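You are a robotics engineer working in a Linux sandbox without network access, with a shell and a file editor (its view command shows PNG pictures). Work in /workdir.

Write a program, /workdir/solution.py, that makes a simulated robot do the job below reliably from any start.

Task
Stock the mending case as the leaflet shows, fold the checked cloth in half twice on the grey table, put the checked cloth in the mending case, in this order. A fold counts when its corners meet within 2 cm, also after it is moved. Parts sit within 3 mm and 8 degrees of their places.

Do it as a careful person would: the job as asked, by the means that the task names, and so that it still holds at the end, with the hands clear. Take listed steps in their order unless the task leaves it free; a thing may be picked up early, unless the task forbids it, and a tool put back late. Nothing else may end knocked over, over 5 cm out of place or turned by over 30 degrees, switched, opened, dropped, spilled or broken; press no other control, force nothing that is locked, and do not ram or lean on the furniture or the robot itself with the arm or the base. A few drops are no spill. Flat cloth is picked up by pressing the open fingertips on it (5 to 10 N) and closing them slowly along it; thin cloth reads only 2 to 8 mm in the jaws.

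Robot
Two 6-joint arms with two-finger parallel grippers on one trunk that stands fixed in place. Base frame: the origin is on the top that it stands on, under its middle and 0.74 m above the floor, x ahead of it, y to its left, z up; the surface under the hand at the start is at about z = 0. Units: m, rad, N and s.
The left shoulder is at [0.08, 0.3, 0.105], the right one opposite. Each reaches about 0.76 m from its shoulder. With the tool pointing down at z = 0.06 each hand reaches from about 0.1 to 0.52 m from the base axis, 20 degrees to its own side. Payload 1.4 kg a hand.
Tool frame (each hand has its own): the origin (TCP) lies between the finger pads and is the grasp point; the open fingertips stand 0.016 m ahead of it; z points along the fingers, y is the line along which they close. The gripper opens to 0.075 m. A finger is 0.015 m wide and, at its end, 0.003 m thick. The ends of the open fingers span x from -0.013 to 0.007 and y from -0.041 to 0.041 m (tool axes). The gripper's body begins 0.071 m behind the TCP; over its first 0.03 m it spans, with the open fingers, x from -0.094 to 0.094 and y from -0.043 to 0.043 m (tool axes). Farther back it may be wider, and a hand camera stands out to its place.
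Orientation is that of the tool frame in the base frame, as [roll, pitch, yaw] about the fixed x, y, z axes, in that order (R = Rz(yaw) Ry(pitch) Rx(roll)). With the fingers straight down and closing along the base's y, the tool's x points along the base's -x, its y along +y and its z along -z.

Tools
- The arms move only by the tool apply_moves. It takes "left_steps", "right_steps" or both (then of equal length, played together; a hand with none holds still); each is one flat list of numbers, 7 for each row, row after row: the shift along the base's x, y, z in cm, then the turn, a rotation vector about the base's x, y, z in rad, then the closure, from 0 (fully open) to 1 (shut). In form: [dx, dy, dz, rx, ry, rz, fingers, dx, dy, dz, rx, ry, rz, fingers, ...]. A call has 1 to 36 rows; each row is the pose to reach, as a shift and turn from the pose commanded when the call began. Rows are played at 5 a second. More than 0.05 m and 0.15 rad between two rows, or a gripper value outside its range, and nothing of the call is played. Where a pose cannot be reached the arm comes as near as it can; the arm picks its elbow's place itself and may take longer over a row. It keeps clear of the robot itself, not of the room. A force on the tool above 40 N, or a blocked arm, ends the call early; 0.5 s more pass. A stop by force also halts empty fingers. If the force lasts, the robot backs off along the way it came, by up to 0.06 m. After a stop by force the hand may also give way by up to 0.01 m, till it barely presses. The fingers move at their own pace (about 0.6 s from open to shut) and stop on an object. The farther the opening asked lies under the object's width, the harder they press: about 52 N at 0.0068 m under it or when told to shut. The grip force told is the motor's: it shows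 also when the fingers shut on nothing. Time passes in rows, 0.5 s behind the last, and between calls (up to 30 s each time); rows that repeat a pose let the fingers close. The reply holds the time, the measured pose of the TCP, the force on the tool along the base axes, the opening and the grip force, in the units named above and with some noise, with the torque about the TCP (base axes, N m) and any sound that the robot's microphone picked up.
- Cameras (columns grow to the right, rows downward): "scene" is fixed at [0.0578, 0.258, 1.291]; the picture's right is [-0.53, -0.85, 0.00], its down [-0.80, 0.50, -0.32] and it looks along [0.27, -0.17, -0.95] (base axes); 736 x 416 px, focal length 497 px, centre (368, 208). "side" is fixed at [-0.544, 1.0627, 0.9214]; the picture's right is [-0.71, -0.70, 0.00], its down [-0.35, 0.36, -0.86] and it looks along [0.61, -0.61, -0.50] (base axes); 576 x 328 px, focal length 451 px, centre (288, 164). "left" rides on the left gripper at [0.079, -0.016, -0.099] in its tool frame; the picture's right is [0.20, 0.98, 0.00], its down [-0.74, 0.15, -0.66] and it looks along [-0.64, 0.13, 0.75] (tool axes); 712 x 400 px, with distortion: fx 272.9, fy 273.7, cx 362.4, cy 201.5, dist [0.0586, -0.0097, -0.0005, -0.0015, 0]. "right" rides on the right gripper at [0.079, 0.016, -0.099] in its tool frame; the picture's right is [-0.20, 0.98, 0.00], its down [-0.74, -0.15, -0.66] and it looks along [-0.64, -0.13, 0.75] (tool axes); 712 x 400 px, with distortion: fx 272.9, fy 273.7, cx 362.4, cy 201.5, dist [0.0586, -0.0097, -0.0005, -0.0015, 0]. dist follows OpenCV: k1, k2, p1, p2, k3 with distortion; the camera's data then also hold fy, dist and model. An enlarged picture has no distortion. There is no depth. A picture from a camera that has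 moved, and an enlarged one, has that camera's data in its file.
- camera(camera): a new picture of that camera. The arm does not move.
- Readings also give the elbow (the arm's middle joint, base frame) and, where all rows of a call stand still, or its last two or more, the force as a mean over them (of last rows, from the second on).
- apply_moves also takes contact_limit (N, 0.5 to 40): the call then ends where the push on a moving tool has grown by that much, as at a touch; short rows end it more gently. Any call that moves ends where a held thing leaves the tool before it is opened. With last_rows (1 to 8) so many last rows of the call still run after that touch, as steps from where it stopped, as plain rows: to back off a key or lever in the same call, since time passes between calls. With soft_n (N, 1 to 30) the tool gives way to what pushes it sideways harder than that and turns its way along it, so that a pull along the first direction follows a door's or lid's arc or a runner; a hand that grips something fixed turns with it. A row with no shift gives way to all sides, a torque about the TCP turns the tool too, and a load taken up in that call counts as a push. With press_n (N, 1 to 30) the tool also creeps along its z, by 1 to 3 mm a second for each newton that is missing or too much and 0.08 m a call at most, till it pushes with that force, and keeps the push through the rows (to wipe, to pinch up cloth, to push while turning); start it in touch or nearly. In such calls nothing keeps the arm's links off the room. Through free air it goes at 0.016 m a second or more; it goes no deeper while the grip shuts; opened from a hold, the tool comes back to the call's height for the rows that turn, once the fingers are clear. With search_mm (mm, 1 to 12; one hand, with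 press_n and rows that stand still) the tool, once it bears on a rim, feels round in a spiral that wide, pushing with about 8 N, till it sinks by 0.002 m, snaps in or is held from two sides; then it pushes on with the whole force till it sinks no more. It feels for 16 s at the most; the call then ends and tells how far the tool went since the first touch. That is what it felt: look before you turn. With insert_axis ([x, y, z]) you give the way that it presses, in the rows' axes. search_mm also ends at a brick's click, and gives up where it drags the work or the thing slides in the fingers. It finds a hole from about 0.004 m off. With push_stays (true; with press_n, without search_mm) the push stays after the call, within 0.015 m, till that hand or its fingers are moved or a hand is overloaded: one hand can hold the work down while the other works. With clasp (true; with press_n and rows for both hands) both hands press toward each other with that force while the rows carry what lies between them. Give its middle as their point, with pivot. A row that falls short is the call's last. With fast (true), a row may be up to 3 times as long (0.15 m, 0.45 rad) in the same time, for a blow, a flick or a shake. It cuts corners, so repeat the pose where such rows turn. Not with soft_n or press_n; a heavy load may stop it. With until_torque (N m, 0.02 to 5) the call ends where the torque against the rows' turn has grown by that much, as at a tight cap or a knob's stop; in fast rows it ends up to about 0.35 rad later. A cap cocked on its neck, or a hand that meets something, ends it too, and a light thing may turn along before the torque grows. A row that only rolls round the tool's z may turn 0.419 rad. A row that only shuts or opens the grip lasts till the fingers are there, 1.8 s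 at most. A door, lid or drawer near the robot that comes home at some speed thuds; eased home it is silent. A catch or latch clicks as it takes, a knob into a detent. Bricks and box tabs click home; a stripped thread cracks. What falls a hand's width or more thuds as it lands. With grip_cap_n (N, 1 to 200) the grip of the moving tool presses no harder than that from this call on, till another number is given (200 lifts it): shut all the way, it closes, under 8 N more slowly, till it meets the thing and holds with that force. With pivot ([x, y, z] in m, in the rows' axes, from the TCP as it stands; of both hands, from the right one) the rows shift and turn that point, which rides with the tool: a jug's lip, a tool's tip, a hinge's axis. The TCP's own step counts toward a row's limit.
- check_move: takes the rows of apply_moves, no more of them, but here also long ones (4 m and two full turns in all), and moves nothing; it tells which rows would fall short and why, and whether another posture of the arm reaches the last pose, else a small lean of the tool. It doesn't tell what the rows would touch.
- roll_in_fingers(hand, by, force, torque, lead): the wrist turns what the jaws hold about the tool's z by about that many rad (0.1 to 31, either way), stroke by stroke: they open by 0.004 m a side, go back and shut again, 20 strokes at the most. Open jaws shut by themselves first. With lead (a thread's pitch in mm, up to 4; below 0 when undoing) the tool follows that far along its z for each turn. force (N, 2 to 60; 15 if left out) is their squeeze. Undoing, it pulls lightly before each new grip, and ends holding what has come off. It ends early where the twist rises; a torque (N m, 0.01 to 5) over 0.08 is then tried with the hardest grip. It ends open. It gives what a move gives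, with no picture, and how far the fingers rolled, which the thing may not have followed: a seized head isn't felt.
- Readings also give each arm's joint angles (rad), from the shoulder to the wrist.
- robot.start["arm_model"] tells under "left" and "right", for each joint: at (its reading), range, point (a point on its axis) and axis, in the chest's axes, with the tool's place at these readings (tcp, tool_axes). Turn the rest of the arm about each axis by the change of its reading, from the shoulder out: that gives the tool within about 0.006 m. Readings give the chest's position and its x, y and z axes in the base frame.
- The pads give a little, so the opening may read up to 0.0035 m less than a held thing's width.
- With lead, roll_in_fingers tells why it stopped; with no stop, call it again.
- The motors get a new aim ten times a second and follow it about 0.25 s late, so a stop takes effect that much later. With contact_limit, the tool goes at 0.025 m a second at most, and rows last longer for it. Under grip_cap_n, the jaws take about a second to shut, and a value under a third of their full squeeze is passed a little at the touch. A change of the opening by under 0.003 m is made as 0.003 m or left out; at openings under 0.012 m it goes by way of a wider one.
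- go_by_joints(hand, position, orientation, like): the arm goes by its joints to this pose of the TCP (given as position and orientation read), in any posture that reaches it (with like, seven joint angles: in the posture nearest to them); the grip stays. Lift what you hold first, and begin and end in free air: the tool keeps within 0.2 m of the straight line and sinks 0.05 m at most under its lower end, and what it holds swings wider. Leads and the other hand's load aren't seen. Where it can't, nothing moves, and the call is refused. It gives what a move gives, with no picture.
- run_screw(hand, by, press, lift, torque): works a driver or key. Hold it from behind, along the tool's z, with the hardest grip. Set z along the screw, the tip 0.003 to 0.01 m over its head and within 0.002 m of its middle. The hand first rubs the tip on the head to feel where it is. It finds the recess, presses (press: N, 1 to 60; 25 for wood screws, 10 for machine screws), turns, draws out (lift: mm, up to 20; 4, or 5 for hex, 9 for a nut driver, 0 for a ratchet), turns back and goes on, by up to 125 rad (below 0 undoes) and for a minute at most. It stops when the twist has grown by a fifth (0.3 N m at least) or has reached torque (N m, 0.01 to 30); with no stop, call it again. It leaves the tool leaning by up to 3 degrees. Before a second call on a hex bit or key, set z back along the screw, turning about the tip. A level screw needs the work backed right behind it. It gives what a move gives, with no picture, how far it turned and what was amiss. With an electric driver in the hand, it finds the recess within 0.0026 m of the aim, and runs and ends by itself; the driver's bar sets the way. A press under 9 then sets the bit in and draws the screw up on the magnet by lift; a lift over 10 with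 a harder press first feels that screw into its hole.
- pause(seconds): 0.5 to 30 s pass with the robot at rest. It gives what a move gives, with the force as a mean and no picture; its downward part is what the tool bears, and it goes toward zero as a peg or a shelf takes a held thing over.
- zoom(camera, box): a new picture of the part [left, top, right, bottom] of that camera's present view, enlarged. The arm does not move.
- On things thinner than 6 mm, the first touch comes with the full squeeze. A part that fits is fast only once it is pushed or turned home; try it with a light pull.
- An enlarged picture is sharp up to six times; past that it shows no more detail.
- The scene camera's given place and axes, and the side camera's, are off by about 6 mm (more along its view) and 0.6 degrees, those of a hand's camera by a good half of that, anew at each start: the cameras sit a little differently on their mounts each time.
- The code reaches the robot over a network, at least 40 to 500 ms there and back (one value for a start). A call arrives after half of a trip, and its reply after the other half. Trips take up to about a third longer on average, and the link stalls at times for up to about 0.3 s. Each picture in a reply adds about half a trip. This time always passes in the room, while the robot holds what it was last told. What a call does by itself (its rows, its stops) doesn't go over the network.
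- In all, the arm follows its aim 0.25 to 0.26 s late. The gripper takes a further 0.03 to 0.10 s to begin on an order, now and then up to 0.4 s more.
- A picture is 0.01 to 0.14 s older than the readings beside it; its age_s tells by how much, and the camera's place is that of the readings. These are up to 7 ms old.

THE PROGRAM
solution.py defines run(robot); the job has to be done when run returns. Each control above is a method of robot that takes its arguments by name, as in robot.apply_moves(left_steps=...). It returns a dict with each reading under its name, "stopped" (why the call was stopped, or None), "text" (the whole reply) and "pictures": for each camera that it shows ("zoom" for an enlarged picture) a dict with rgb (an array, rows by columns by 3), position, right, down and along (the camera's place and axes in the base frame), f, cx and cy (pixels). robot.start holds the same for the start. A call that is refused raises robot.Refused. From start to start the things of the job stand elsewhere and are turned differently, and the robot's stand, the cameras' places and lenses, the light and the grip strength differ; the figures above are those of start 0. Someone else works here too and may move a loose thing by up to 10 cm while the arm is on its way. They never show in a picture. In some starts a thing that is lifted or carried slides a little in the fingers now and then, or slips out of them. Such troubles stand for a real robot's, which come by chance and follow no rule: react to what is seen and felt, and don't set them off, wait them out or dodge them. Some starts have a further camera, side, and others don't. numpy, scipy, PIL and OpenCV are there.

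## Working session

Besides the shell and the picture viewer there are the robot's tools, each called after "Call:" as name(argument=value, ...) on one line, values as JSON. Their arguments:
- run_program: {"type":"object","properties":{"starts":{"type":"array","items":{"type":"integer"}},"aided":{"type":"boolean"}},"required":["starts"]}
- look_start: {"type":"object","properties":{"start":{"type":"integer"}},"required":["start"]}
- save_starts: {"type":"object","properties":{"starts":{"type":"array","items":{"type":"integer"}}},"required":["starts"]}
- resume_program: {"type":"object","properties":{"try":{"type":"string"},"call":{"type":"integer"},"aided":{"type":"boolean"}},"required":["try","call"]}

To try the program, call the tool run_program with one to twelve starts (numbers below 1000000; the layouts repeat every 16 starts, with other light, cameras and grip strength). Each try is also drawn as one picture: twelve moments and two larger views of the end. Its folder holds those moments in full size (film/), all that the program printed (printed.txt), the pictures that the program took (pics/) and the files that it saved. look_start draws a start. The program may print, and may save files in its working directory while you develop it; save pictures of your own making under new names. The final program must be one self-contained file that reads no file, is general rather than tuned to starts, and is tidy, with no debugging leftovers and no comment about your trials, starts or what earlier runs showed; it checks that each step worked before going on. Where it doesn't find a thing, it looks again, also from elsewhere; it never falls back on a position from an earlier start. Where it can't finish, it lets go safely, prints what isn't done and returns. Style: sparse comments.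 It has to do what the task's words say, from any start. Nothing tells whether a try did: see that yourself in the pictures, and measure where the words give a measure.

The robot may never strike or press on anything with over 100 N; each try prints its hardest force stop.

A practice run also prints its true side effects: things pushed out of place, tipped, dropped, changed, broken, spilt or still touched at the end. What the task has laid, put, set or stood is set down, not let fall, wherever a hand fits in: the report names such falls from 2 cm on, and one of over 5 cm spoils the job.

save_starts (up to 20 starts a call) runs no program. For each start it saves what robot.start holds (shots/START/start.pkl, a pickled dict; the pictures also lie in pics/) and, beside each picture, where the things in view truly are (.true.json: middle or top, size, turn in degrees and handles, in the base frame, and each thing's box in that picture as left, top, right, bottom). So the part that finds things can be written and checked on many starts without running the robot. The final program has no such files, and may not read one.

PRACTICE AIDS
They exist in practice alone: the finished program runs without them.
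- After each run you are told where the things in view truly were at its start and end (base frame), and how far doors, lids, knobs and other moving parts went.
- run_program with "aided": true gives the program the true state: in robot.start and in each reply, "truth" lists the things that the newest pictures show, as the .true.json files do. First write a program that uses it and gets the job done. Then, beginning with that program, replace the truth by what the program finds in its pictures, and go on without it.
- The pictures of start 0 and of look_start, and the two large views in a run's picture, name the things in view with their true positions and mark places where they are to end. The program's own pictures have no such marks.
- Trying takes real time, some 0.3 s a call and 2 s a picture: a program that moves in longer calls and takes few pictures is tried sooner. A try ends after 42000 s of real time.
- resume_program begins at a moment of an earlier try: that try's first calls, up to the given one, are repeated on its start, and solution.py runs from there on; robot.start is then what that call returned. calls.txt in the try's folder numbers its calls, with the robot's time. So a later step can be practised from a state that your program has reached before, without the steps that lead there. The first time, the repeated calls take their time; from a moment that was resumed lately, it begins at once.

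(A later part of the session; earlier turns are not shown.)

View /workdir/v/a.png

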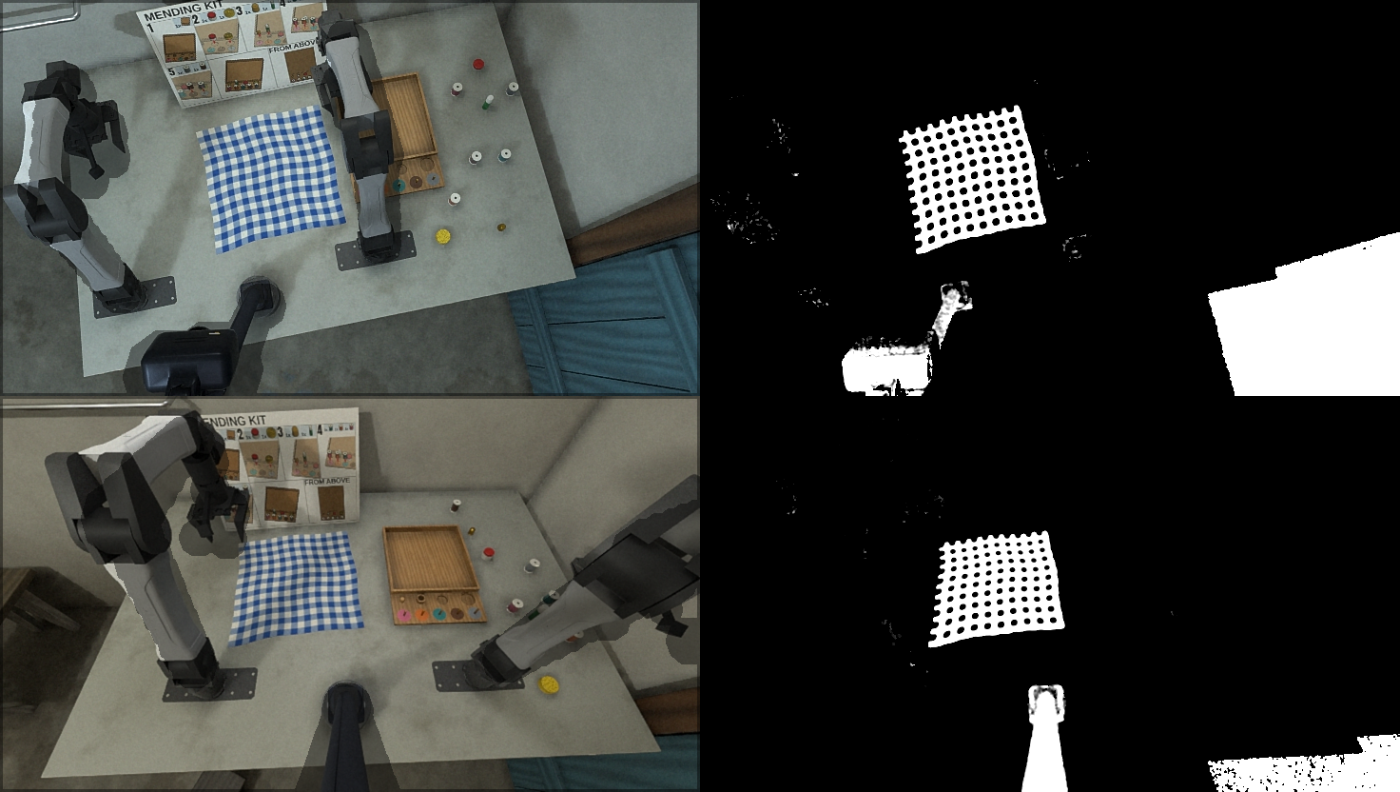

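```bash
cd /workdir && cat > e.py <<'E'
from ed import *
f='7_cloth.py'
between(f,"def find_sheet(","def find_corner(",'''def find_sheet(views, room, direction):
    def patch_areas(mask):
        _, labels, stats, _ = cv2.connectedComponentsWithStats(mask)
        return mask * stats[labels, cv2.CC_STAT_AREA] * step ** 2

    step = .0015
    along_x, along_y = span(TABLE_HALF[0], step), span(TABLE_HALF[1], step)
    points = room.grounded(apply(room.table, grid(along_x, along_y, [0]))).reshape(len(along_x), -1, 3)
    blue = (cloth_evidence(views, points, favour=3) > 0).astype(np.uint8)
    blue[blue > 0] = body_distance(points[blue > 0] + .01 * Z) > .01
    blue = cv2.morphologyEx(blue, cv2.MORPH_OPEN, np.ones((3, 3)))
    blue[patch_areas(blue) < .0001] = 0
    areas = patch_areas(cv2.morphologyEx(blue, cv2.MORPH_CLOSE, cv2.getStructuringElement(cv2.MORPH_ELLIPSE, (31, 31))))
    if areas.max() < .004:
        return None
    middle, size, degrees = cv2.minAreaRect(points[areas == areas.max(), :2].astype(np.float32))
    return Sheet(planar(np.array([*middle, np.radians(degrees)])), size, areas.max() / np.prod(size)).facing(direction)


''')
E
python3 e.py; sed -i 's/>.35 and/>.355 and/' t105.py; python3 t105.py; echo "VAR={0:dict(stow=1),2:dict(stow=1)}" > x/var.py; python3 bx.py x/var.py x/c20.py; timeout 500 python3 -u mock.py 0 | grep -v TIGHT | tail -12 | cut -c1-200; python3 build.py x/full.py
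```

```text
322 sheet [277. -40.] 0.30 [350. 348.] 0.92 [0.98 0.98 0.95]
443 sheet [322. -64.] 0.02 [340. 337.] 0.93 [0.98 0.98 0.97]
472 sheet [348. 130.] 0.08 [364. 346.] 0.92 [1.   1.   0.95]
476 sheet [345. 191.] 0.11 [358. 342.] 0.81 [0.89 1.   0.96]
482 sheet [284. -29.] 0.31 [346. 344.] 0.93 [0.99 0.99 0.95]
2685 lines
== 0
16 27s  slide [0.3    0.1698 0.    ] -0.2 left right [0.33 0.34 0.29 0.29] [0.33 0.1  0.25 0.06] expect sheet [307. 174.] 0.02 [340. 340.] 0.93
57 128s  CRASH AttributeError("'NoneType' object has no attribute 'eye'") [('run', 2674), ('persist', 2515), ('fold_twice', 2405), ('fold', 2398), ('survey', 2287)]
2652 lines
```

```bash
cd /workdir && cat > e.py <<'E'
from ed import *
f='7_cloth.py'
sub(f,'''                slanting = attempt < 3 and self.sheet.folds() != 0 and unit(views[0].eye - area.mean(0))[2] < .85
''','''                steepness = unit(place(rig.scene.frame) - area.mean(0))[2]
                slanting = attempt < 3 and self.sheet.folds() != 0 and steepness < .85
''')
E
python3 e.py; python3 bx.py x/var.py x/c20.py; timeout 500 python3 -u mock.py 0 | grep -v TIGHT | tail -5 | cut -c1-200; python3 build.py x/full.py
```

```text
2686 lines
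150 331s  TROUBLE the folded cloth is not where it was seen [('persist', 2516), ('stow', 2489), ('draw_in', 2463), ('pinch_peak', 2424)]
157 342s  TROUBLE the folded cloth is not where it was seen [('persist', 2516), ('stow', 2489), ('draw_in', 2463), ('pinch_peak', 2424)]
164 352s  TROUBLE the folded cloth is not where it was seen [('persist', 2516), ('stow', 2489), ('draw_in', 2463), ('pinch_peak', 2424)]
171 363s  TROUBLE the folded cloth is not where it was seen [('persist', 2516), ('stow', 2489), ('draw_in', 2463), ('pinch_peak', 2424)]
173 363s  CRASH Trouble('the folded cloth is not where it was seen') [('run', 2685), ('persist', 2521), ('persist', 2516), ('stow', 2489), ('draw_in', 2463), ('pinch_peak', 2424)]
2653 lines
```

Call:
run_program(starts=[322,408,430,453,494,437,490,466,429,415,443,407], aided=true)

```text
start 322: the program ran to its end; ended at 1435 s after 754 calls; force stops 0; side effects: none; picture: runs/176_start322/film.png
truly, at the start (base frame, m): cotton spool middle [0.306, -0.59, 0.017], turned 42.0 degrees; cotton spool middle [0.118, -0.582, 0.017], turned -128.0 degrees; cotton spool middle [0.396, -0.587, 0.017], turned -150.0 degrees; cotton spool middle [-0.015, -0.398, 0.017], turned 23.0 degrees; cotton spool middle [0.114, -0.524, 0.017], turned 66.0 degrees; pin pot middle [0.403, -0.642, 0.013], turned 72.0 degrees; thimble middle [0.24, -0.616, 0.011], turned 137.0 degrees; needle tube middle [0.537, -0.478, 0.031], turned -17.0 degrees; tape measure middle [0.127, -0.659, 0.008], turned 171.0 degrees; checked cloth middle [0.277, -0.04, 0.001], its own corners [[0.059, 0.07, 0.002], [0.166, -0.246, 0.001], [0.483, -0.146, 0.001], [0.377, 0.17, 0.001]], 100% lying open; grey table top [0.298, -0.17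, 0.0], turned -90.0 degrees; mending case top [0.391, -0.392, 0.005], turned -90.0 degrees; mending case middle [0.348, -0.392, 0.017], turned -90.0 degrees; mending kit leaflet middle [0.613, -0.023, 0.143], turned -88.0 degrees
truly, at the end (base frame, m): cotton spool middle [0.211, -0.301, 0.028], turned 170.0 degrees; cotton spool middle [0.21, -0.346, 0.028], turned -137.0 degrees; cotton spool middle [0.21, -0.392, 0.028], turned -180.0 degrees; cotton spool middle [0.211, -0.437, 0.028], turned 169.0 degrees; cotton spool middle [0.211, -0.481, 0.028], turned 120.0 degrees; pin pot middle [0.252, -0.408, 0.018], turned 105.0 degrees; thimble middle [0.253, -0.302, 0.022], turned -114.0 degrees; needle tube middle [0.253, -0.35, 0.036], turned -27.0 degrees; tape measure middle [0.252, -0.475, 0.013], turned 93.0 degrees; checked cloth middle [0.394, -0.382, 0.01], its own corners [[0.305, -0.312, 0.02], [0.322, -0.306, 0.006], [0.326, -0.297, 0.006], [0.31, -0.299, 0.014]], 28% lying open; grey table top [0.298, -0.17, 0.0], turned -90.0 degrees; mending case top [0.391, -0.392, 0.005], turned -90.0 degrees
Done.

start 408: the program ran to its end; ended at 1323 s after 776 calls; force stops 0; side effects: none; picture: runs/176_start408/film.png
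truly, at the start (base frame, m): cotton spool middle [0.224, -0.436, 0.017], turned 161.0 degrees; cotton spool middle [0.141, -0.548, 0.017], turned 29.0 degrees; cotton spool middle [0.245, -0.538, 0.017], turned 99.0 degrees; cotton spool middle [0.599, -0.375, 0.017], turned 159.0 degrees; cotton spool middle [0.349, -0.529, 0.017], turned -36.0 degrees; pin pot middle [0.399, -0.422, 0.013], turned 82.0 degrees; thimble middle [0.494, -0.403, 0.011], turned -43.0 degrees; needle tube middle [0.197, -0.478, 0.031], turned 24.0 degrees; tape measure middle [0.031, -0.447, 0.008], turned 172.0 degrees; checked cloth middle [0.335, 0.129, 0.001], its own corners [[0.145, 0.28, 0.002], [0.186, -0.051, 0.001], [0.516, -0.016, 0.001], [0.475, 0.315, 0.001]], 100% lying open; grey table top [0.298, -0.02, 0.0], turned -90.0 degrees; mending case top [0.391, -0.242, 0.005], turned -90.0 degrees; mending kit leaflet middle [0.611, 0.156, 0.143], turned -86.0 degrees; mending case middle [0.348, -0.242, 0.017], turned -90.0 degrees
truly, at the end (base frame, m): cotton spool middle [0.211, -0.153, 0.028], turned -87.0 degrees; cotton spool middle [0.211, -0.197, 0.028], turned 119.0 degrees; cotton spool middle [0.211, -0.242, 0.028], turned 138.0 degrees; cotton spool middle [0.211, -0.288, 0.028], turned 94.0 degrees; cotton spool middle [0.211, -0.332, 0.028], turned 43.0 degrees; pin pot middle [0.252, -0.258, 0.018], turned 106.0 degrees; thimble middle [0.253, -0.153, 0.022], turned -9.0 degrees; needle tube middle [0.253, -0.2, 0.036], turned 110.0 degrees; tape measure middle [0.252, -0.326, 0.013], turned -64.0 degrees; checked cloth middle [0.395, -0.246, 0.009], its own corners [[0.313, -0.176, 0.018], [0.313, -0.171, 0.006], [0.312, -0.166, 0.007], [0.318,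 -0.165, 0.016]], 28% lying open; grey table top [0.298, -0.02, 0.0], turned -90.0 degrees; mending case top [0.391, -0.242, 0.005], turned -90.0 degrees; mending case middle [0.348, -0.242, 0.017], turned -90.0 degrees; mending kit leaflet middle [0.611, 0.156, 0.143], turned -86.0 degrees
Done.

start 430: the program ran to its end; ended at 1419 s after 865 calls; force stops 0; side effects: none; picture: runs/176_start430/film.png
truly, at the start (base frame, m): cotton spool middle [0.465, -0.314, 0.017], turned 29.0 degrees; cotton spool middle [0.592, -0.308, 0.017], turned -33.0 degrees; cotton spool middle [0.27, -0.454, 0.017], turned 60.0 degrees; cotton spool middle [0.146, -0.342, 0.017], turned 137.0 degrees; cotton spool middle [0.273, -0.372, 0.017], turned 65.0 degrees; pin pot middle [0.342, -0.43, 0.013], turned 57.0 degrees; thimble middle [0.162, -0.124, 0.011], turned 9.0 degrees; needle tube middle [0.473, -0.396, 0.031], turned -18.0 degrees; tape measure middle [0.331, -0.327, 0.008], turned -177.0 degrees; checked cloth middle [0.369, 0.211, 0.001], its own corners [[0.194, 0.38, 0.002], [0.203, 0.046, 0.001], [0.536, 0.049, 0.001], [0.526, 0.383, 0.001]], 100% lying open; grey table top [0.348, 0.08, 0.0], turned -90.0 degrees; mending case top [0.441, -0.142, 0.005], turned -90.0 degrees; mending case middle [0.398, -0.142, 0.017], turned -90.0 degrees; mending kit leaflet middle [0.674, 0.284, 0.143], turned -91.0 degrees
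truly, at the end (base frame, m): cotton spool middle [0.261, -0.096, 0.028], turned 41.0 degrees; cotton spool middle [0.261, -0.142, 0.028], turned 78.0 degrees; cotton spool middle [0.261, -0.186, 0.028], turned -145.0 degrees; cotton spool middle [0.261, -0.231, 0.028], turned 102.0 degrees; pin pot middle [0.303, -0.158, 0.018], turned 83.0 degrees; thimble middle [0.303, -0.051, 0.022], turned -46.0 degrees; needle tube middle [0.303, -0.1, 0.036], turned 35.0 degrees; tape measure middle [0.302, -0.226, 0.013], turned 103.0 degrees; checked cloth middle [0.437, -0.16, 0.011], its own corners [[0.356, -0.08, 0.02], [0.355, -0.084, 0.007], [0.365, -0.08, 0.007], [0.361, -0.082, 0.016]], 25% lying open; grey table top [0.348, 0.08, 0.0], turned -90.0 degrees; mending case top [0.441, -0.142, 0.005], turned -90.0 degrees; mending case middle [0.398, -0.142, 0.017], turned -90.0 degrees; mending kit leaflet middle [0.674, 0.284, 0.143], turned -91.0 degrees
Done.

start 453: the program ran to its end; ended at 1476 s after 810 calls; force stops 0; side effects: none; picture: runs/176_start453/film.png
truly, at the start (base frame, m): cotton spool middle [0.391, -0.34, 0.017], turned 119.0 degrees; cotton spool middle [0.42, -0.41, 0.017], turned 96.0 degrees; cotton spool middle [0.271, -0.38, 0.017], turned 52.0 degrees; cotton spool middle [0.318, -0.478, 0.017], turned -21.0 degrees; cotton spool middle [0.153, -0.262, 0.017], turned 86.0 degrees; pin pot middle [0.335, -0.321, 0.013], turned 126.0 degrees; thimble middle [0.583, -0.333, 0.011], turned 71.0 degrees; needle tube middle [0.445, -0.316, 0.031], turned 153.0 degrees; tape measure middle [0.223, -0.44, 0.008], turned 131.0 degrees; checked cloth middle [0.365, 0.21, 0.001], its own corners [[0.146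, 0.317, 0.002], [0.257, 0.003, 0.001], [0.572, 0.107, 0.001], [0.461, 0.422, 0.001]], 100% lying open; grey table top [0.348, 0.08, 0.0], turned -90.0 degrees; mending case top [0.441, -0.142, 0.005], turned -90.0 degrees; mending case middle [0.398, -0.142, 0.017], turned -90.0 degrees; mending kit leaflet middle [0.662, 0.301, 0.143], turned -94.0 degrees
truly, at the end (base frame, m): cotton spool middle [0.26, -0.052, 0.028], turned -154.0 degrees; cotton spool middle [0.261, -0.142, 0.028], turned 68.0 degrees; cotton spool middle [0.261, -0.187, 0.028], turned -36.0 degrees; cotton spool middle [0.261, -0.233, 0.028], turned 119.0 degrees; pin pot middle [0.302, -0.157, 0.018], turned 132.0 degrees; thimble middle [0.303, -0.052, 0.022], turned 106.0 degrees; needle tube middle [0.303, -0.1, 0.036], turned -164.0 degrees; tape measure middle [0.302, -0.226, 0.013], turned 179.0 degrees; checked cloth middle [0.453, -0.159, 0.009], its own corners [[0.365, -0.094, 0.017], [0.356, -0.094, 0.006], [0.364, -0.092, 0.008], [0.371, -0.086, 0.014]], 26% lying open; grey table top [0.348, 0.08, 0.0], turned -90.0 degrees; mending case top [0.441, -0.142, 0.005], turned -90.0 degrees; mending case middle [0.398, -0.142, 0.017], turned -90.0 degrees
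Done.

start 494: the program ran to its end; ended at 1157 s after 780 calls; force stops 0; side effects: none; picture: runs/176_start494/film.png
truly, at the start (base frame, m): cotton spool middle [0.465, -0.314, 0.017], turned 29.0 degrees; cotton spool middle [0.592, -0.308, 0.017], turned -33.0 degrees; cotton spool middle [0.27, -0.454, 0.017], turned 60.0 degrees; cotton spool middle [0.146, -0.342, 0.017], turned 137.0 degrees; cotton spool middle [0.273, -0.372, 0.017], turned 65.0 degrees; pin pot middle [0.342, -0.43, 0.013], turned 57.0 degrees; thimble middle [0.162, -0.124, 0.011], turned 9.0 degrees; needle tube middle [0.473, -0.396, 0.031], turned -18.0 degrees; tape measure middle [0.331, -0.327, 0.008], turned -177.0 degrees; checked cloth middle [0.369, 0.211, 0.001], its own corners [[0.194, 0.38, 0.002], [0.203, 0.046, 0.001], [0.536, 0.049, 0.001], [0.526, 0.383, 0.001]], 100% lying open; grey table top [0.348, 0.08, 0.0], turned -90.0 degrees; mending case top [0.441, -0.142, 0.005], turned -90.0 degrees; mending case middle [0.398, -0.142, 0.017], turned -90.0 degrees; mending kit leaflet middle [0.674, 0.284, 0.143], turned -91.0 degrees
truly, at the end (base frame, m): cotton spool middle [0.261, -0.052, 0.028], turned 109.0 degrees; cotton spool middle [0.261, -0.142, 0.028], turned 65.0 degrees; cotton spool middle [0.261, -0.232, 0.028], turned 102.0 degrees; pin pot middle [0.302, -0.158, 0.018], turned 82.0 degrees; thimble middle [0.304, -0.052, 0.022], turned 91.0 degrees; needle tube middle [0.303, -0.1, 0.036], turned 34.0 degrees; tape measure middle [0.302, -0.226, 0.013], turned -161.0 degrees; checked cloth middle [0.457, -0.151, 0.01], its own corners [[0.39, -0.068, 0.019], [0.381, -0.063, 0.007], [0.388, -0.06, 0.007],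 [0.397, -0.062, 0.015]], 26% lying open; grey table top [0.348, 0.08, 0.0], turned -90.0 degrees; mending case top [0.441, -0.142, 0.005], turned -90.0 degrees; mending case middle [0.398, -0.142, 0.017], turned -90.0 degrees
Done.

start 437: the program ran to its end; ended at 1130 s after 787 calls; force stops 0; side effects: none; picture: runs/176_start437/film.png
truly, at the start (base frame, m): cotton spool middle [0.391, -0.34, 0.017], turned 119.0 degrees; cotton spool middle [0.42, -0.41, 0.017], turned 96.0 degrees; cotton spool middle [0.271, -0.38, 0.017], turned 52.0 degrees; cotton spool middle [0.318, -0.478, 0.017], turned -21.0 degrees; cotton spool middle [0.153, -0.262, 0.017], turned 86.0 degrees; pin pot middle [0.335, -0.321, 0.013], turned 126.0 degrees; thimble middle [0.583, -0.333, 0.011], turned 71.0 degrees; needle tube middle [0.445, -0.316, 0.031], turned 153.0 degrees; tape measure middle [0.223, -0.44, 0.008], turned 131.0 degrees; checked cloth middle [0.365, 0.21, 0.001], its own corners [[0.146, 0.317, 0.002], [0.257, 0.003, 0.001], [0.572, 0.107, 0.001], [0.461, 0.422, 0.001]], 100% lying open; grey table top [0.348, 0.08, 0.0], turned -90.0 degrees; mending case top [0.441, -0.142, 0.005], turned -90.0 degrees; mending case middle [0.398, -0.142, 0.017], turned -90.0 degrees; mending kit leaflet middle [0.662, 0.301, 0.143], turned -94.0 degrees
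truly, at the end (base frame, m): cotton spool middle [0.261, -0.052, 0.028], turned -159.0 degrees; cotton spool middle [0.261, -0.097, 0.028], turned -179.0 degrees; cotton spool middle [0.261, -0.142, 0.028], turned 63.0 degrees; cotton spool middle [0.261, -0.187, 0.028], turned -36.0 degrees; cotton spool middle [0.261, -0.232, 0.028], turned 117.0 degrees; pin pot middle [0.302, -0.158, 0.018], turned 138.0 degrees; thimble middle [0.303, -0.051, 0.022], turned 114.0 degrees; needle tube middle [0.303, -0.1, 0.036], turned -165.0 degrees; checked cloth middle [0.445, -0.142, 0.01], its own corners [[0.362, -0.064, 0.014], [0.363, -0.071, 0.006], [0.367, -0.065, 0.006], [0.365, -0.061, 0.012]], 26% lying open; grey table top [0.348, 0.08, 0.0], turned -90.0 degrees; mending case top [0.441, -0.142, 0.005], turned -90.0 degrees; mending case middle [0.398, -0.142, 0.017], turned -90.0 degrees
Done.

start 490: the program ran to its end; ended at 1084 s after 755 calls; force stops 0; side effects: none; picture: runs/176_start490/film.png
truly, at the start (base frame, m): cotton spool middle [0.123, -0.439, 0.017], turned -124.0 degrees; cotton spool middle [0.41, -0.429, 0.017], turned -116.0 degrees; cotton spool middle [0.235, -0.405, 0.017], turned 1.0 degrees; cotton spool middle [0.623, -0.323, 0.017], turned -165.0 degrees; cotton spool middle [0.309, -0.442, 0.017], turned -82.0 degrees; pin pot middle [0.337, -0.519, 0.013], turned -90.0 degrees; thimble middle [0.503, -0.441, 0.011], turned 87.0 degrees; needle tube middle [0.338, -0.589, 0.031], turned 54.0 degrees; tape measure middle [0.554, -0.508, 0.008], turned -115.0 degrees; checked cloth middle [0.332, 0.099, 0.001], its own corners [[0.164, 0.275, 0.002], [0.159, -0.059, 0.001], [0.492, -0.07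, 0.001], [0.496, 0.264, 0.001]], 100% lying open; grey table top [0.348, -0.02, 0.0], turned -90.0 degrees; mending case top [0.441, -0.242, 0.005], turned -90.0 degrees; mending kit leaflet middle [0.666, 0.09, 0.143], turned -88.0 degrees; mending case middle [0.398, -0.242, 0.017], turned -90.0 degrees
truly, at the end (base frame, m): cotton spool middle [0.261, -0.152, 0.028], turned 53.0 degrees; cotton spool middle [0.261, -0.197, 0.028], turned -27.0 degrees; cotton spool middle [0.262, -0.242, 0.028], turned 24.0 degrees; cotton spool middle [0.261, -0.287, 0.028], turned -91.0 degrees; cotton spool middle [0.261, -0.332, 0.028], turned -60.0 degrees; pin pot middle [0.302, -0.257, 0.018], turned -63.0 degrees; thimble middle [0.304, -0.151, 0.022], turned 124.0 degrees; needle tube middle [0.303, -0.2, 0.036], turned 51.0 degrees; tape measure middle [0.303, -0.326, 0.013], turned -98.0 degrees; checked cloth middle [0.435, -0.242, 0.012], its own corners [[0.37, -0.163, 0.017], [0.356, -0.166, 0.008], [0.363, -0.164, 0.008], [0.364, -0.158, 0.02]], 25% lying open; grey table top [0.348, -0.02, 0.0], turned -90.0 degrees; mending case top [0.441, -0.242, 0.005], turned -90.0 degrees; mending case middle [0.398, -0.242, 0.017], turned -90.0 degrees; mending kit leaflet middle [0.666, 0.09, 0.143], turned -88.0 degrees
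Done.

start 466: the program ran to its end; ended at 972 s after 717 calls; force stops 0; side effects: none; picture: runs/176_start466/film.png
truly, at the start (base frame, m): cotton spool middle [0.306, -0.59, 0.017], turned 42.0 degrees; cotton spool middle [0.118, -0.582, 0.017], turned -128.0 degrees; cotton spool middle [0.396, -0.587, 0.017], turned -150.0 degrees; cotton spool middle [-0.015, -0.398, 0.017], turned 23.0 degrees; cotton spool middle [0.114, -0.524, 0.017], turned 66.0 degrees; pin pot middle [0.403, -0.642, 0.013], turned 72.0 degrees; thimble middle [0.24, -0.616, 0.011], turned 137.0 degrees; needle tube middle [0.537, -0.478, 0.031], turned -17.0 degrees; tape measure middle [0.127, -0.659, 0.008], turned 171.0 degrees; checked cloth middle [0.277, -0.04, 0.001], its own corners [[0.059, 0.07, 0.002], [0.166, -0.246, 0.001], [0.483, -0.146, 0.001], [0.377, 0.17, 0.001]], 100% lying open; grey table top [0.298, -0.17, 0.0], turned -90.0 degrees; mending case top [0.391, -0.392, 0.005], turned -90.0 degrees; mending case middle [0.348, -0.392, 0.017], turned -90.0 degrees; mending kit leaflet middle [0.613, -0.023, 0.143], turned -88.0 degrees
truly, at the end (base frame, m): cotton spool middle [0.211, -0.302, 0.028], turned 164.0 degrees; cotton spool middle [0.211, -0.347, 0.028], turned 20.0 degrees; cotton spool middle [0.211, -0.392, 0.028], turned -149.0 degrees; cotton spool middle [0.211, -0.437, 0.028], turned -147.0 degrees; cotton spool middle [0.212, -0.482, 0.028], turned 125.0 degrees; pin pot middle [0.253, -0.408, 0.018], turned 105.0 degrees; thimble middle [0.253, -0.302, 0.022], turned -114.0 degrees; needle tube middle [0.253, -0.35, 0.036], turned -26.0 degrees; tape measure middle [0.252, -0.476, 0.013], turned 71.0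 degrees; checked cloth middle [0.384, -0.391, 0.01], its own corners [[0.307, -0.311, 0.018], [0.309, -0.311, 0.006], [0.311, -0.305, 0.007], [0.305, -0.311, 0.017]], 28% lying open; grey table top [0.298, -0.17, 0.0], turned -90.0 degrees; mending case top [0.391, -0.392, 0.005], turned -90.0 degrees; mending case middle [0.348, -0.392, 0.017], turned -90.0 degrees; mending kit leaflet middle [0.613, -0.023, 0.143], turned -88.0 degrees
Done.

start 429: the program ran to its end; ended at 1041 s after 704 calls; force stops 0; side effects: none; picture: runs/176_start429/film.png
truly, at the start (base frame, m): cotton spool middle [0.056, -0.473, 0.017], turned -27.0 degrees; cotton spool middle [0.288, -0.62, 0.017], turned 107.0 degrees; cotton spool middle [0.468, -0.498, 0.017], turned 150.0 degrees; cotton spool middle [0.14, -0.47, 0.017], turned 128.0 degrees; cotton spool middle [0.198, -0.545, 0.017], turned -156.0 degrees; pin pot middle [0.396, -0.567, 0.013], turned 113.0 degrees; thimble middle [0.585, -0.343, 0.011], turned 150.0 degrees; needle tube middle [0.487, -0.581, 0.031], turned -117.0 degrees; tape measure middle [0.256, -0.475, 0.008], turned 70.0 degrees; checked cloth middle [0.334, 0.066, 0.001], its own corners [[0.168, 0.244, 0.002], [0.159, -0.089, 0.001], [0.491, -0.105, 0.001], [0.5, 0.229, 0.001]], 100% lying open; grey table top [0.298, -0.07, 0.0], turned -90.0 degrees; mending case top [0.391, -0.292, 0.005], turned -90.0 degrees; mending kit leaflet middle [0.613, 0.055, 0.143], turned -87.0 degrees
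truly, at the end (base frame, m): cotton spool middle [0.211, -0.201, 0.028], turned 155.0 degrees; cotton spool middle [0.211, -0.247, 0.028], turned 152.0 degrees; cotton spool middle [0.211, -0.292, 0.028], turned 99.0 degrees; cotton spool middle [0.212, -0.337, 0.028], turned 115.0 degrees; cotton spool middle [0.211, -0.381, 0.028], turned -94.0 degrees; pin pot middle [0.252, -0.308, 0.018], turned 139.0 degrees; thimble middle [0.254, -0.202, 0.022], turned 170.0 degrees; needle tube middle [0.254, -0.25, 0.036], turned -83.0 degrees; tape measure middle [0.251, -0.376, 0.013], turned 106.0 degrees; checked cloth middle [0.405, -0.291, 0.01], its own corners [[0.334, -0.217, 0.02], [0.334, -0.209, 0.006], [0.335, -0.204, 0.007], [0.341, -0.198, 0.019]], 26% lying open; grey table top [0.298, -0.07, 0.0], turned -90.0 degrees; mending case top [0.391, -0.292, 0.005], turned -90.0 degrees; mending case middle [0.348, -0.292, 0.017], turned -90.0 degrees; mending kit leaflet middle [0.613, 0.055, 0.143], turned -87.0 degrees
Done.

start 415: the program ran to its end; ended at 1383 s after 771 calls; force stops 0; side effects: none; picture: runs/176_start415/film.png
truly, at the start (base frame, m): cotton spool middle [0.34, -0.462, 0.017], turned 42.0 degrees; cotton spool middle [0.438, -0.356, 0.017], turned 110.0 degrees; cotton spool middle [0.577, -0.315, 0.017], turned -36.0 degrees; cotton spool middle [0.215, -0.371, 0.017], turned 172.0 degrees; cotton spool middle [0.581, -0.475, 0.017], turned 101.0 degrees; pin pot middle [0.191, -0.281, 0.013], turned -2.0 degrees; thimble middle [0.186, -0.18, 0.011], turned -105.0 degrees; tape measure middle [0.149, -0.461, 0.008], turned -81.0 degrees; checked cloth middle [0.335, 0.195, 0.001], its own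 corners [[0.136, 0.335, 0.002], [0.197, 0.007, 0.001], [0.525, 0.061, 0.001], [0.464, 0.389, 0.001]], 100% lying open; grey table top [0.348, 0.08, 0.0], turned -90.0 degrees; mending case top [0.441, -0.142, 0.005], turned -90.0 degrees; mending case middle [0.398, -0.142, 0.017], turned -90.0 degrees; mending kit leaflet middle [0.659, 0.2, 0.143], turned -88.0 degrees
truly, at the end (base frame, m): cotton spool middle [0.24, -0.203, 0.028], turned 102.0 degrees; cotton spool middle [0.213, -0.238, 0.028], turned 148.0 degrees; cotton spool middle [0.186, -0.274, 0.028], turned -56.0 degrees; cotton spool middle [0.157, -0.309, 0.028], turned -176.0 degrees; cotton spool middle [0.13, -0.345, 0.028], turned 79.0 degrees; pin pot middle [0.208, -0.311, 0.018], turned -14.0 degrees; thimble middle [0.274, -0.228, 0.022], turned 171.0 degrees; needle tube middle [0.244, -0.266, 0.036], turned -107.0 degrees; tape measure middle [0.166, -0.365, 0.013], turned -130.0 degrees; checked cloth middle [0.327, -0.378, 0.011], its own corners [[0.31, -0.268, 0.018], [0.311, -0.268, 0.006], [0.314, -0.269, 0.007], [0.312, -0.27, 0.013]], 26% lying open; grey table top [0.348, 0.08, 0.0], turned -90.0 degrees; mending case top [0.327, -0.384, 0.005], turned -128.0 degrees; mending case middle [0.293, -0.358, 0.017], turned -128.0 degrees
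Done.

start 443: the program ran to its end; ended at 1193 s after 717 calls; force stops 0; side effects: none; picture: runs/176_start443/film.png
truly, at the start (base frame, m): cotton spool middle [0.531, -0.618, 0.017], turned 7.0 degrees; cotton spool middle [0.054, -0.442, 0.017], turned -139.0 degrees; cotton spool middle [0.25, -0.578, 0.017], turned -179.0 degrees; cotton spool middle [0.106, -0.578, 0.017], turned 72.0 degrees; cotton spool middle [0.043, -0.569, 0.017], turned -162.0 degrees; pin pot middle [0.345, -0.66, 0.013], turned -10.0 degrees; thimble middle [0.105, -0.484, 0.011], turned 62.0 degrees; needle tube middle [0.322, -0.599, 0.031], turned 141.0 degrees; tape measure middle [0.41, -0.603, 0.008], turned 149.0 degrees; checked cloth middle [0.322, -0.073, 0.001], its own corners [[0.147, 0.096, 0.002], [0.156, -0.238, 0.001], [0.489, -0.235, 0.001], [0.479, 0.099, 0.001]], 100% lying open; grey table top [0.298, -0.17, 0.0], turned -90.0 degrees; mending case top [0.391, -0.392, 0.005], turned -90.0 degrees; mending case middle [0.348, -0.392, 0.017], turned -90.0 degrees; mending kit leaflet middle [0.611, -0.036, 0.143], turned -88.0 degrees
truly, at the end (base frame, m): cotton spool middle [0.211, -0.302, 0.028], turned -31.0 degrees; cotton spool middle [0.212, -0.347, 0.028], turned 53.0 degrees; cotton spool middle [0.212, -0.392, 0.028], turned -171.0 degrees; cotton spool middle [0.211, -0.438, 0.028], turned 72.0 degrees; cotton spool middle [0.211, -0.482, 0.028], turned -90.0 degrees; pin pot middle [0.252, -0.408, 0.018], turned 29.0 degrees; thimble middle [0.253, -0.302, 0.022], turned 140.0 degrees; needle tube middle [0.254, -0.35, 0.036], turned 176.0 degrees; tape measure middle [0.252, -0.476, 0.013], turned -24.0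 degrees; checked cloth middle [0.394, -0.388, 0.01], its own corners [[0.316, -0.312, 0.018], [0.312, -0.318, 0.006], [0.318, -0.304, 0.006], [0.312, -0.309, 0.017]], 27% lying open; grey table top [0.298, -0.17, 0.0], turned -90.0 degrees; mending case top [0.391, -0.392, 0.005], turned -90.0 degrees; mending kit leaflet middle [0.611, -0.036, 0.143], turned -88.0 degrees; mending case middle [0.348, -0.392, 0.017], turned -90.0 degrees
Done.

start 407: the program ran to its end; ended at 1038 s after 638 calls; force stops 0; side effects: none; picture: runs/176_start407/film.png
truly, at the start (base frame, m): cotton spool middle [0.441, -0.6, 0.017], turned -95.0 degrees; cotton spool middle [0.147, -0.521, 0.017], turned 120.0 degrees; cotton spool middle [0.236, -0.677, 0.017], turned 146.0 degrees; cotton spool middle [0.244, -0.601, 0.017], turned -98.0 degrees; cotton spool middle [0.414, -0.747, 0.017], turned 89.0 degrees; pin pot middle [0.501, -0.676, 0.013], turned -132.0 degrees; thimble middle [0.056, -0.623, 0.011], turned -115.0 degrees; needle tube middle [0.384, -0.668, 0.031], turned -120.0 degrees; tape measure middle [0.061, -0.472, 0.008], turned 27.0 degrees; checked cloth middle [0.305, -0.073, 0.001], its own corners [[0.126, 0.091, 0.002], [0.143, -0.242, 0.001], [0.476, -0.231, 0.001], [0.458, 0.102, 0.001]], 100% lying open; grey table top [0.298, -0.17, 0.0], turned -90.0 degrees; mending case top [0.391, -0.392, 0.005], turned -90.0 degrees; mending case middle [0.348, -0.392, 0.017], turned -90.0 degrees; mending kit leaflet middle [0.61, -0.077, 0.143], turned -88.0 degrees
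truly, at the end (base frame, m): cotton spool middle [0.211, -0.302, 0.028], turned -134.0 degrees; cotton spool middle [0.211, -0.347, 0.028], turned -98.0 degrees; cotton spool middle [0.211, -0.393, 0.028], turned 60.0 degrees; cotton spool middle [0.212, -0.482, 0.028], turned 152.0 degrees; pin pot middle [0.253, -0.409, 0.018], turned -71.0 degrees; thimble middle [0.254, -0.302, 0.022], turned 10.0 degrees; needle tube middle [0.254, -0.35, 0.036], turned -105.0 degrees; tape measure middle [0.253, -0.476, 0.013], turned -23.0 degrees; checked cloth middle [0.415, 0.077, 0.015], its own corners [[0.461, -0.063, 0.002], [0.421, 0.11, 0.001], [0.419, 0.118, 0.001], [0.447, -0.031, 0.001]], 29% lying open; grey table top [0.298, -0.17, 0.0], turned -90.0 degrees; mending case top [0.391, -0.392, 0.005], turned -90.0 degrees; mending case middle [0.348, -0.392, 0.017], turned -90.0 degrees
Not done: fold the cloth twice, put the cloth in the case (the cloth does not lie flat and square)
```

```bash
cd /workdir && ./lg 176_start415 "TROUBLE|NOTE case|STATE|LOST|stopped|SEATED" | cut -c1-170 | head -50; echo; ./lg 176_start407 | sed -n '/STATE ready2/,$p' | cut -c1-170 | head -40
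```

```text
102 180s STATE pin
138 238s SEATED pin pot[300.6 -155.6 5. ][0. -0. 1.]0.88 [0.0762 0.5866 0.0412]
138 238s STATE tape
177 306s SEATED tape measure[300.3 -223.4 4.9][0.02 -0.02 1. ]0.91 [-0.3122 0.7109 -0.1284]
177 306s STATE thim
213 366s SEATED thimble[301.2 -50.4 10.9][-0. 0.03 1. ]0.90 [-0.2479 -0.249 -0.0756]
213 366s STATE need
251 431s SEATED needle tube[301.7 -97.9 5. ][-0.01 -0. 1. ]0.89 [0.146 0.2831 -0.0182]
251 431s STATE teal
291 496s SEATED teal[259.8 -139.9 11.2][0. 0. 1.]0.91 [0.3005 0.3208 0.2118]
291 496s STATE oran
335 571s SEATED orange[259.5 -94.6 11.2][0. 0. 1.]0.88 [-0.0494 0.5232 0.1893]
335 571s STATE pink
373 636s SEATED pink[259.4 -50. 11.1][0. 0. 1.]0.87 [-0.0665 0.1542 0.0553]
373 636s STATE grey
411 698s SEATED grey[260. -229.8 11.3][0. 0. 1.]0.92 [0.4021 0.3916 0.2612]
411 698s STATE brow
447 756s SEATED brown[259.6 -185.4 11. ][0. 0. 1.]0.92 [0.0409 -0.204 -0.0328]
447 756s STATE stocked
471 806s STATE ready1
536 930s STATE fold1
592 1044s STATE ready2
687 1215s STATE fold2
690 1221s NOTE case moved 0.1952
708 1258s STATE slid
709 1258s NOTE case moved 0.1285
724 1289s NOTE case moved 0.5726
726 1295s NOTE case moved 0.528
728 1300s NOTE case likeness 0.4631 [0.1655] [-0.012 -0.023 -0. ]
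728 1300s NOTE case moved 73.8
730 1304s NOTE case likeness 0.4879 [0.0917] [-0.026 -0.058 -0. ]
730 1304s NOTE case moved 145.1
732 1309s NOTE case likeness 0.3596 [0.0729] [-0.018 -0.052 -0. ]
732 1309s NOTE case moved 146.3
734 1313s NOTE case moved 0.2396
736 1316s NOTE case moved 0.2448
752 1344s NOTE case moved 0.2262
771 1381s NOTE case moved 0.2508

580 944s STATE ready2
592 967s corner l see_corners
593 967s corner r see_corners
593 967s NOTE width 336.1
597 978s now pressed 217,-181,1 200,152,1 202,159,1 215,-167,2 | 356,-21,3 368,-132,3
599 980s now loaded 217,-181,1 200,152,1 202,159,1 215,-167,2 | 354,-21,2 366,-132,3
601 984s now shut 221,-180,1 225,154,1 229,161,1 218,-163,1 | 337,-24,3 352,-130,4
602 988s GAP 2.7 1.8
604 990s NOTE behind 0.0
605 990s now checked 215,-180,1 225,155,1 229,162,1 213,-162,2 | 325,-24,22 335,-130,25
607 993s now lift 220,-178,1 242,151,1 248,157,1 220,-160,3 | 316,-25,75 325,-130,78
611 1003s now low 463,-67,2 423,106,1 421,114,1 449,-35,1 | 365,79,54 366,-30,51
613 1003s corner right None
613 1003s TROUBLE a corner of the cloth is not where it should be [('persist', 2516), ('fold_twice', 2406), ('fold', 2398), ('make', 2221), ('track_lying_end', 2189), ('s
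628 1028s cloth sheet [423. 67.] -1.60 [260. 151.] 0.75 | 03:-14,32 z2,1 12:-2,8 z1,1 | max 34 0.048 0.29
628 1028s TROUBLE the cloth does not lie flat and square [('persist', 2516), ('fold_twice', 2405)]
633 1033s cloth sheet [423. 67.] -1.60 [260. 151.] 0.75 | 03:-14,32 z2,1 12:-2,8 z1,1 | max 34 0.048 0.29
633 1033s TROUBLE the cloth does not lie flat and square [('persist', 2516), ('fold_twice', 2405)]
636 1036s cloth sheet [423. 67.] -1.60 [260. 151.] 0.75 | 03:-14,32 z2,1 12:-2,8 z1,1 | max 34 0.048 0.29
636 1036s TROUBLE the cloth does not lie flat and square [('persist', 2516), ('fold_twice', 2405)]
638 1038s END ['fold the cloth twice, put the cloth in the case (the cloth does not lie flat and square)']
```

View /workdir/runs/176_start415/film.png

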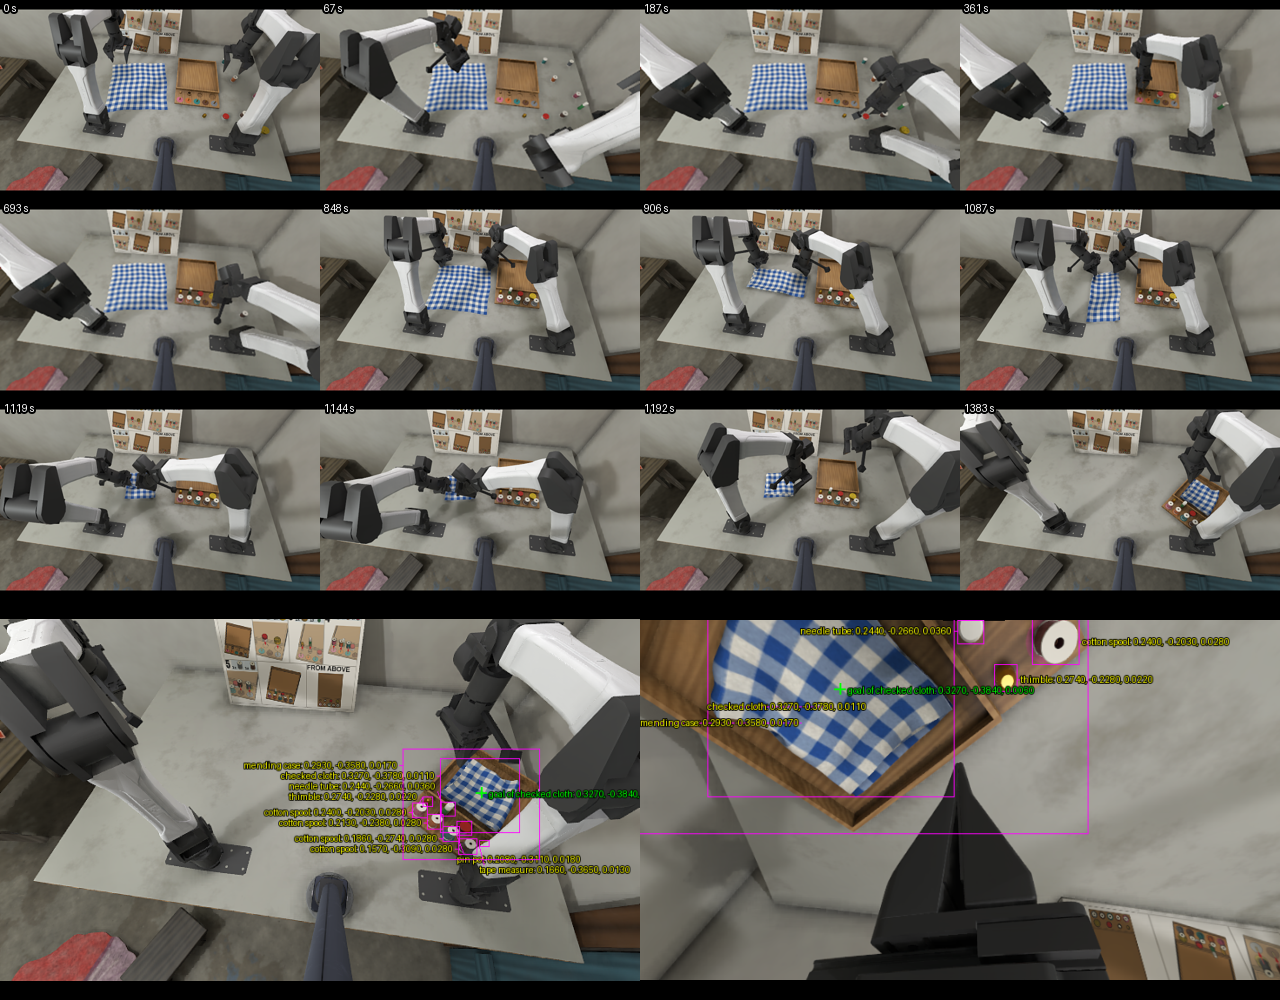

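```bash
cd /workdir && awk '$1>=718 && $1<=740' runs/176_start415/log.txt | tr -s ' ' | cut -c1-190; python3 vv.py 176/415:724,726,728,730,732,734 176/407:580,591,593
```

```text
718 1278s view 239 right pinch_peak
719 1280s move r 7 [500.8 64.1 10. ] F [1.5, 2.5, 19.3] gap 0.0531 0.1 head pan, tilt: [0.138, 1.066]
720 1285s move r 17 {'grip_cap_n': 25} [486.4 77.7 12. ] F [1.3, -1.4, 18.0] gap 0.0038 27.0 head pan, tilt: [0.138, 1.066]
721 1285s view 240 right pinch_peak
721 1285s cloth shut | @360,203 3:0,4,-4 2:1,3,-12 1:-2,-3,-12 | max 12 0.025 0.26
722 1289s move r 14 [487.6 76.8 50.7] F [-4.0, -4.3, -1.5] gap 0.0038 26.6 head pan, tilt: [0.138, 1.066]
722 1289s GAP 3.8
723 1289s view 241 right pinch_peak
723 1289s cloth lifted | @364,196 3:0,4,-5 2:1,3,-12 1:-3,-3,-12 | max 12 0.058 0.24
724 1289s view 242 scene follow_case
724 1289s case fit 275 283
724 1289s NOTE case moved 0.5726
725 1295s move r 20 [442.8 17.1 55.5] F [-3.9, -3.7, -1.7] gap 0.0036 25.8 head pan, tilt: [0.138, 1.066]
726 1295s view 243 scene follow_case
726 1295s case fit 277 284
726 1295s NOTE case moved 0.528
727 1300s move r 15 [441.4 -78.8 58.7] F [5.1, 5.6, 0.9] gap 0.0036 25.6 head pan, tilt: [0.138, 1.066]
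728 1300s view 244 scene follow_case
728 1300s case fit 35 309
728 1300s NOTE case likeness 0.4631 [0.1655] [-0.012 -0.023 -0. ]
728 1300s case fit 291 296
728 1300s NOTE case moved 73.8
729 1304s move r 11 [ 417.9 -183.6 59.7] F [5.0, 2.8, 0.9] gap 0.0036 24.9 head pan, tilt: [0.138, 1.066]
730 1304s view 245 scene follow_case
730 1304s NOTE case likeness 0.4879 [0.0917] [-0.026 -0.058 -0. ]
730 1304s case fit 269 278
730 1304s NOTE case moved 145.1
731 1309s move r 15 [ 368.6 -339.1 61.2] F [2.6, 1.0, 0.9] gap 0.0036 25.8 head pan, tilt: [0.138, 1.066]
732 1309s view 246 scene follow_case
732 1309s NOTE case likeness 0.3596 [0.0729] [-0.018 -0.052 -0. ]
732 1309s case fit 195 209
732 1309s NOTE case moved 146.3
733 1313s move r 13 [ 320.2 -452.6 61.7] F [2.1, -1.0, 0.0] gap 0.0036 25.4 head pan, tilt: [0.138, 1.066]
734 1313s view 247 scene follow_case
734 1313s case fit 229 250
734 1313s NOTE case moved 0.2396
735 1316s move r 6 [ 349.4 -461.1 62.7] F [-3.7, 0.4, -1.5] gap 0.0036 25.6 head pan, tilt: [0.138, 1.066]
736 1316s view 248 scene follow_case
736 1316s case fit 229 248
736 1316s NOTE case moved 0.2448
737 1318s move r 4 [ 340.4 -452.5 35.2] F [1.9, -1.8, 3.2] gap 0.0036 25.2 head pan, tilt: [0.138, 1.066]
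738 1318s view 249 right draw_in
738 1318s cloth laid | @292,-293 3:0,-2,-6 2:2,-2,-11 1:-1,-1,-12 | max 12 0.037 0.24
738 1318s GAP 3.6 room [0.013]
739 1321s move r 3 [ 339.5 -451.9 36.1] F [0.6, -1.3, 0.3] gap 0.0302 0.0 head pan, tilt: [0.138, 1.066]
```

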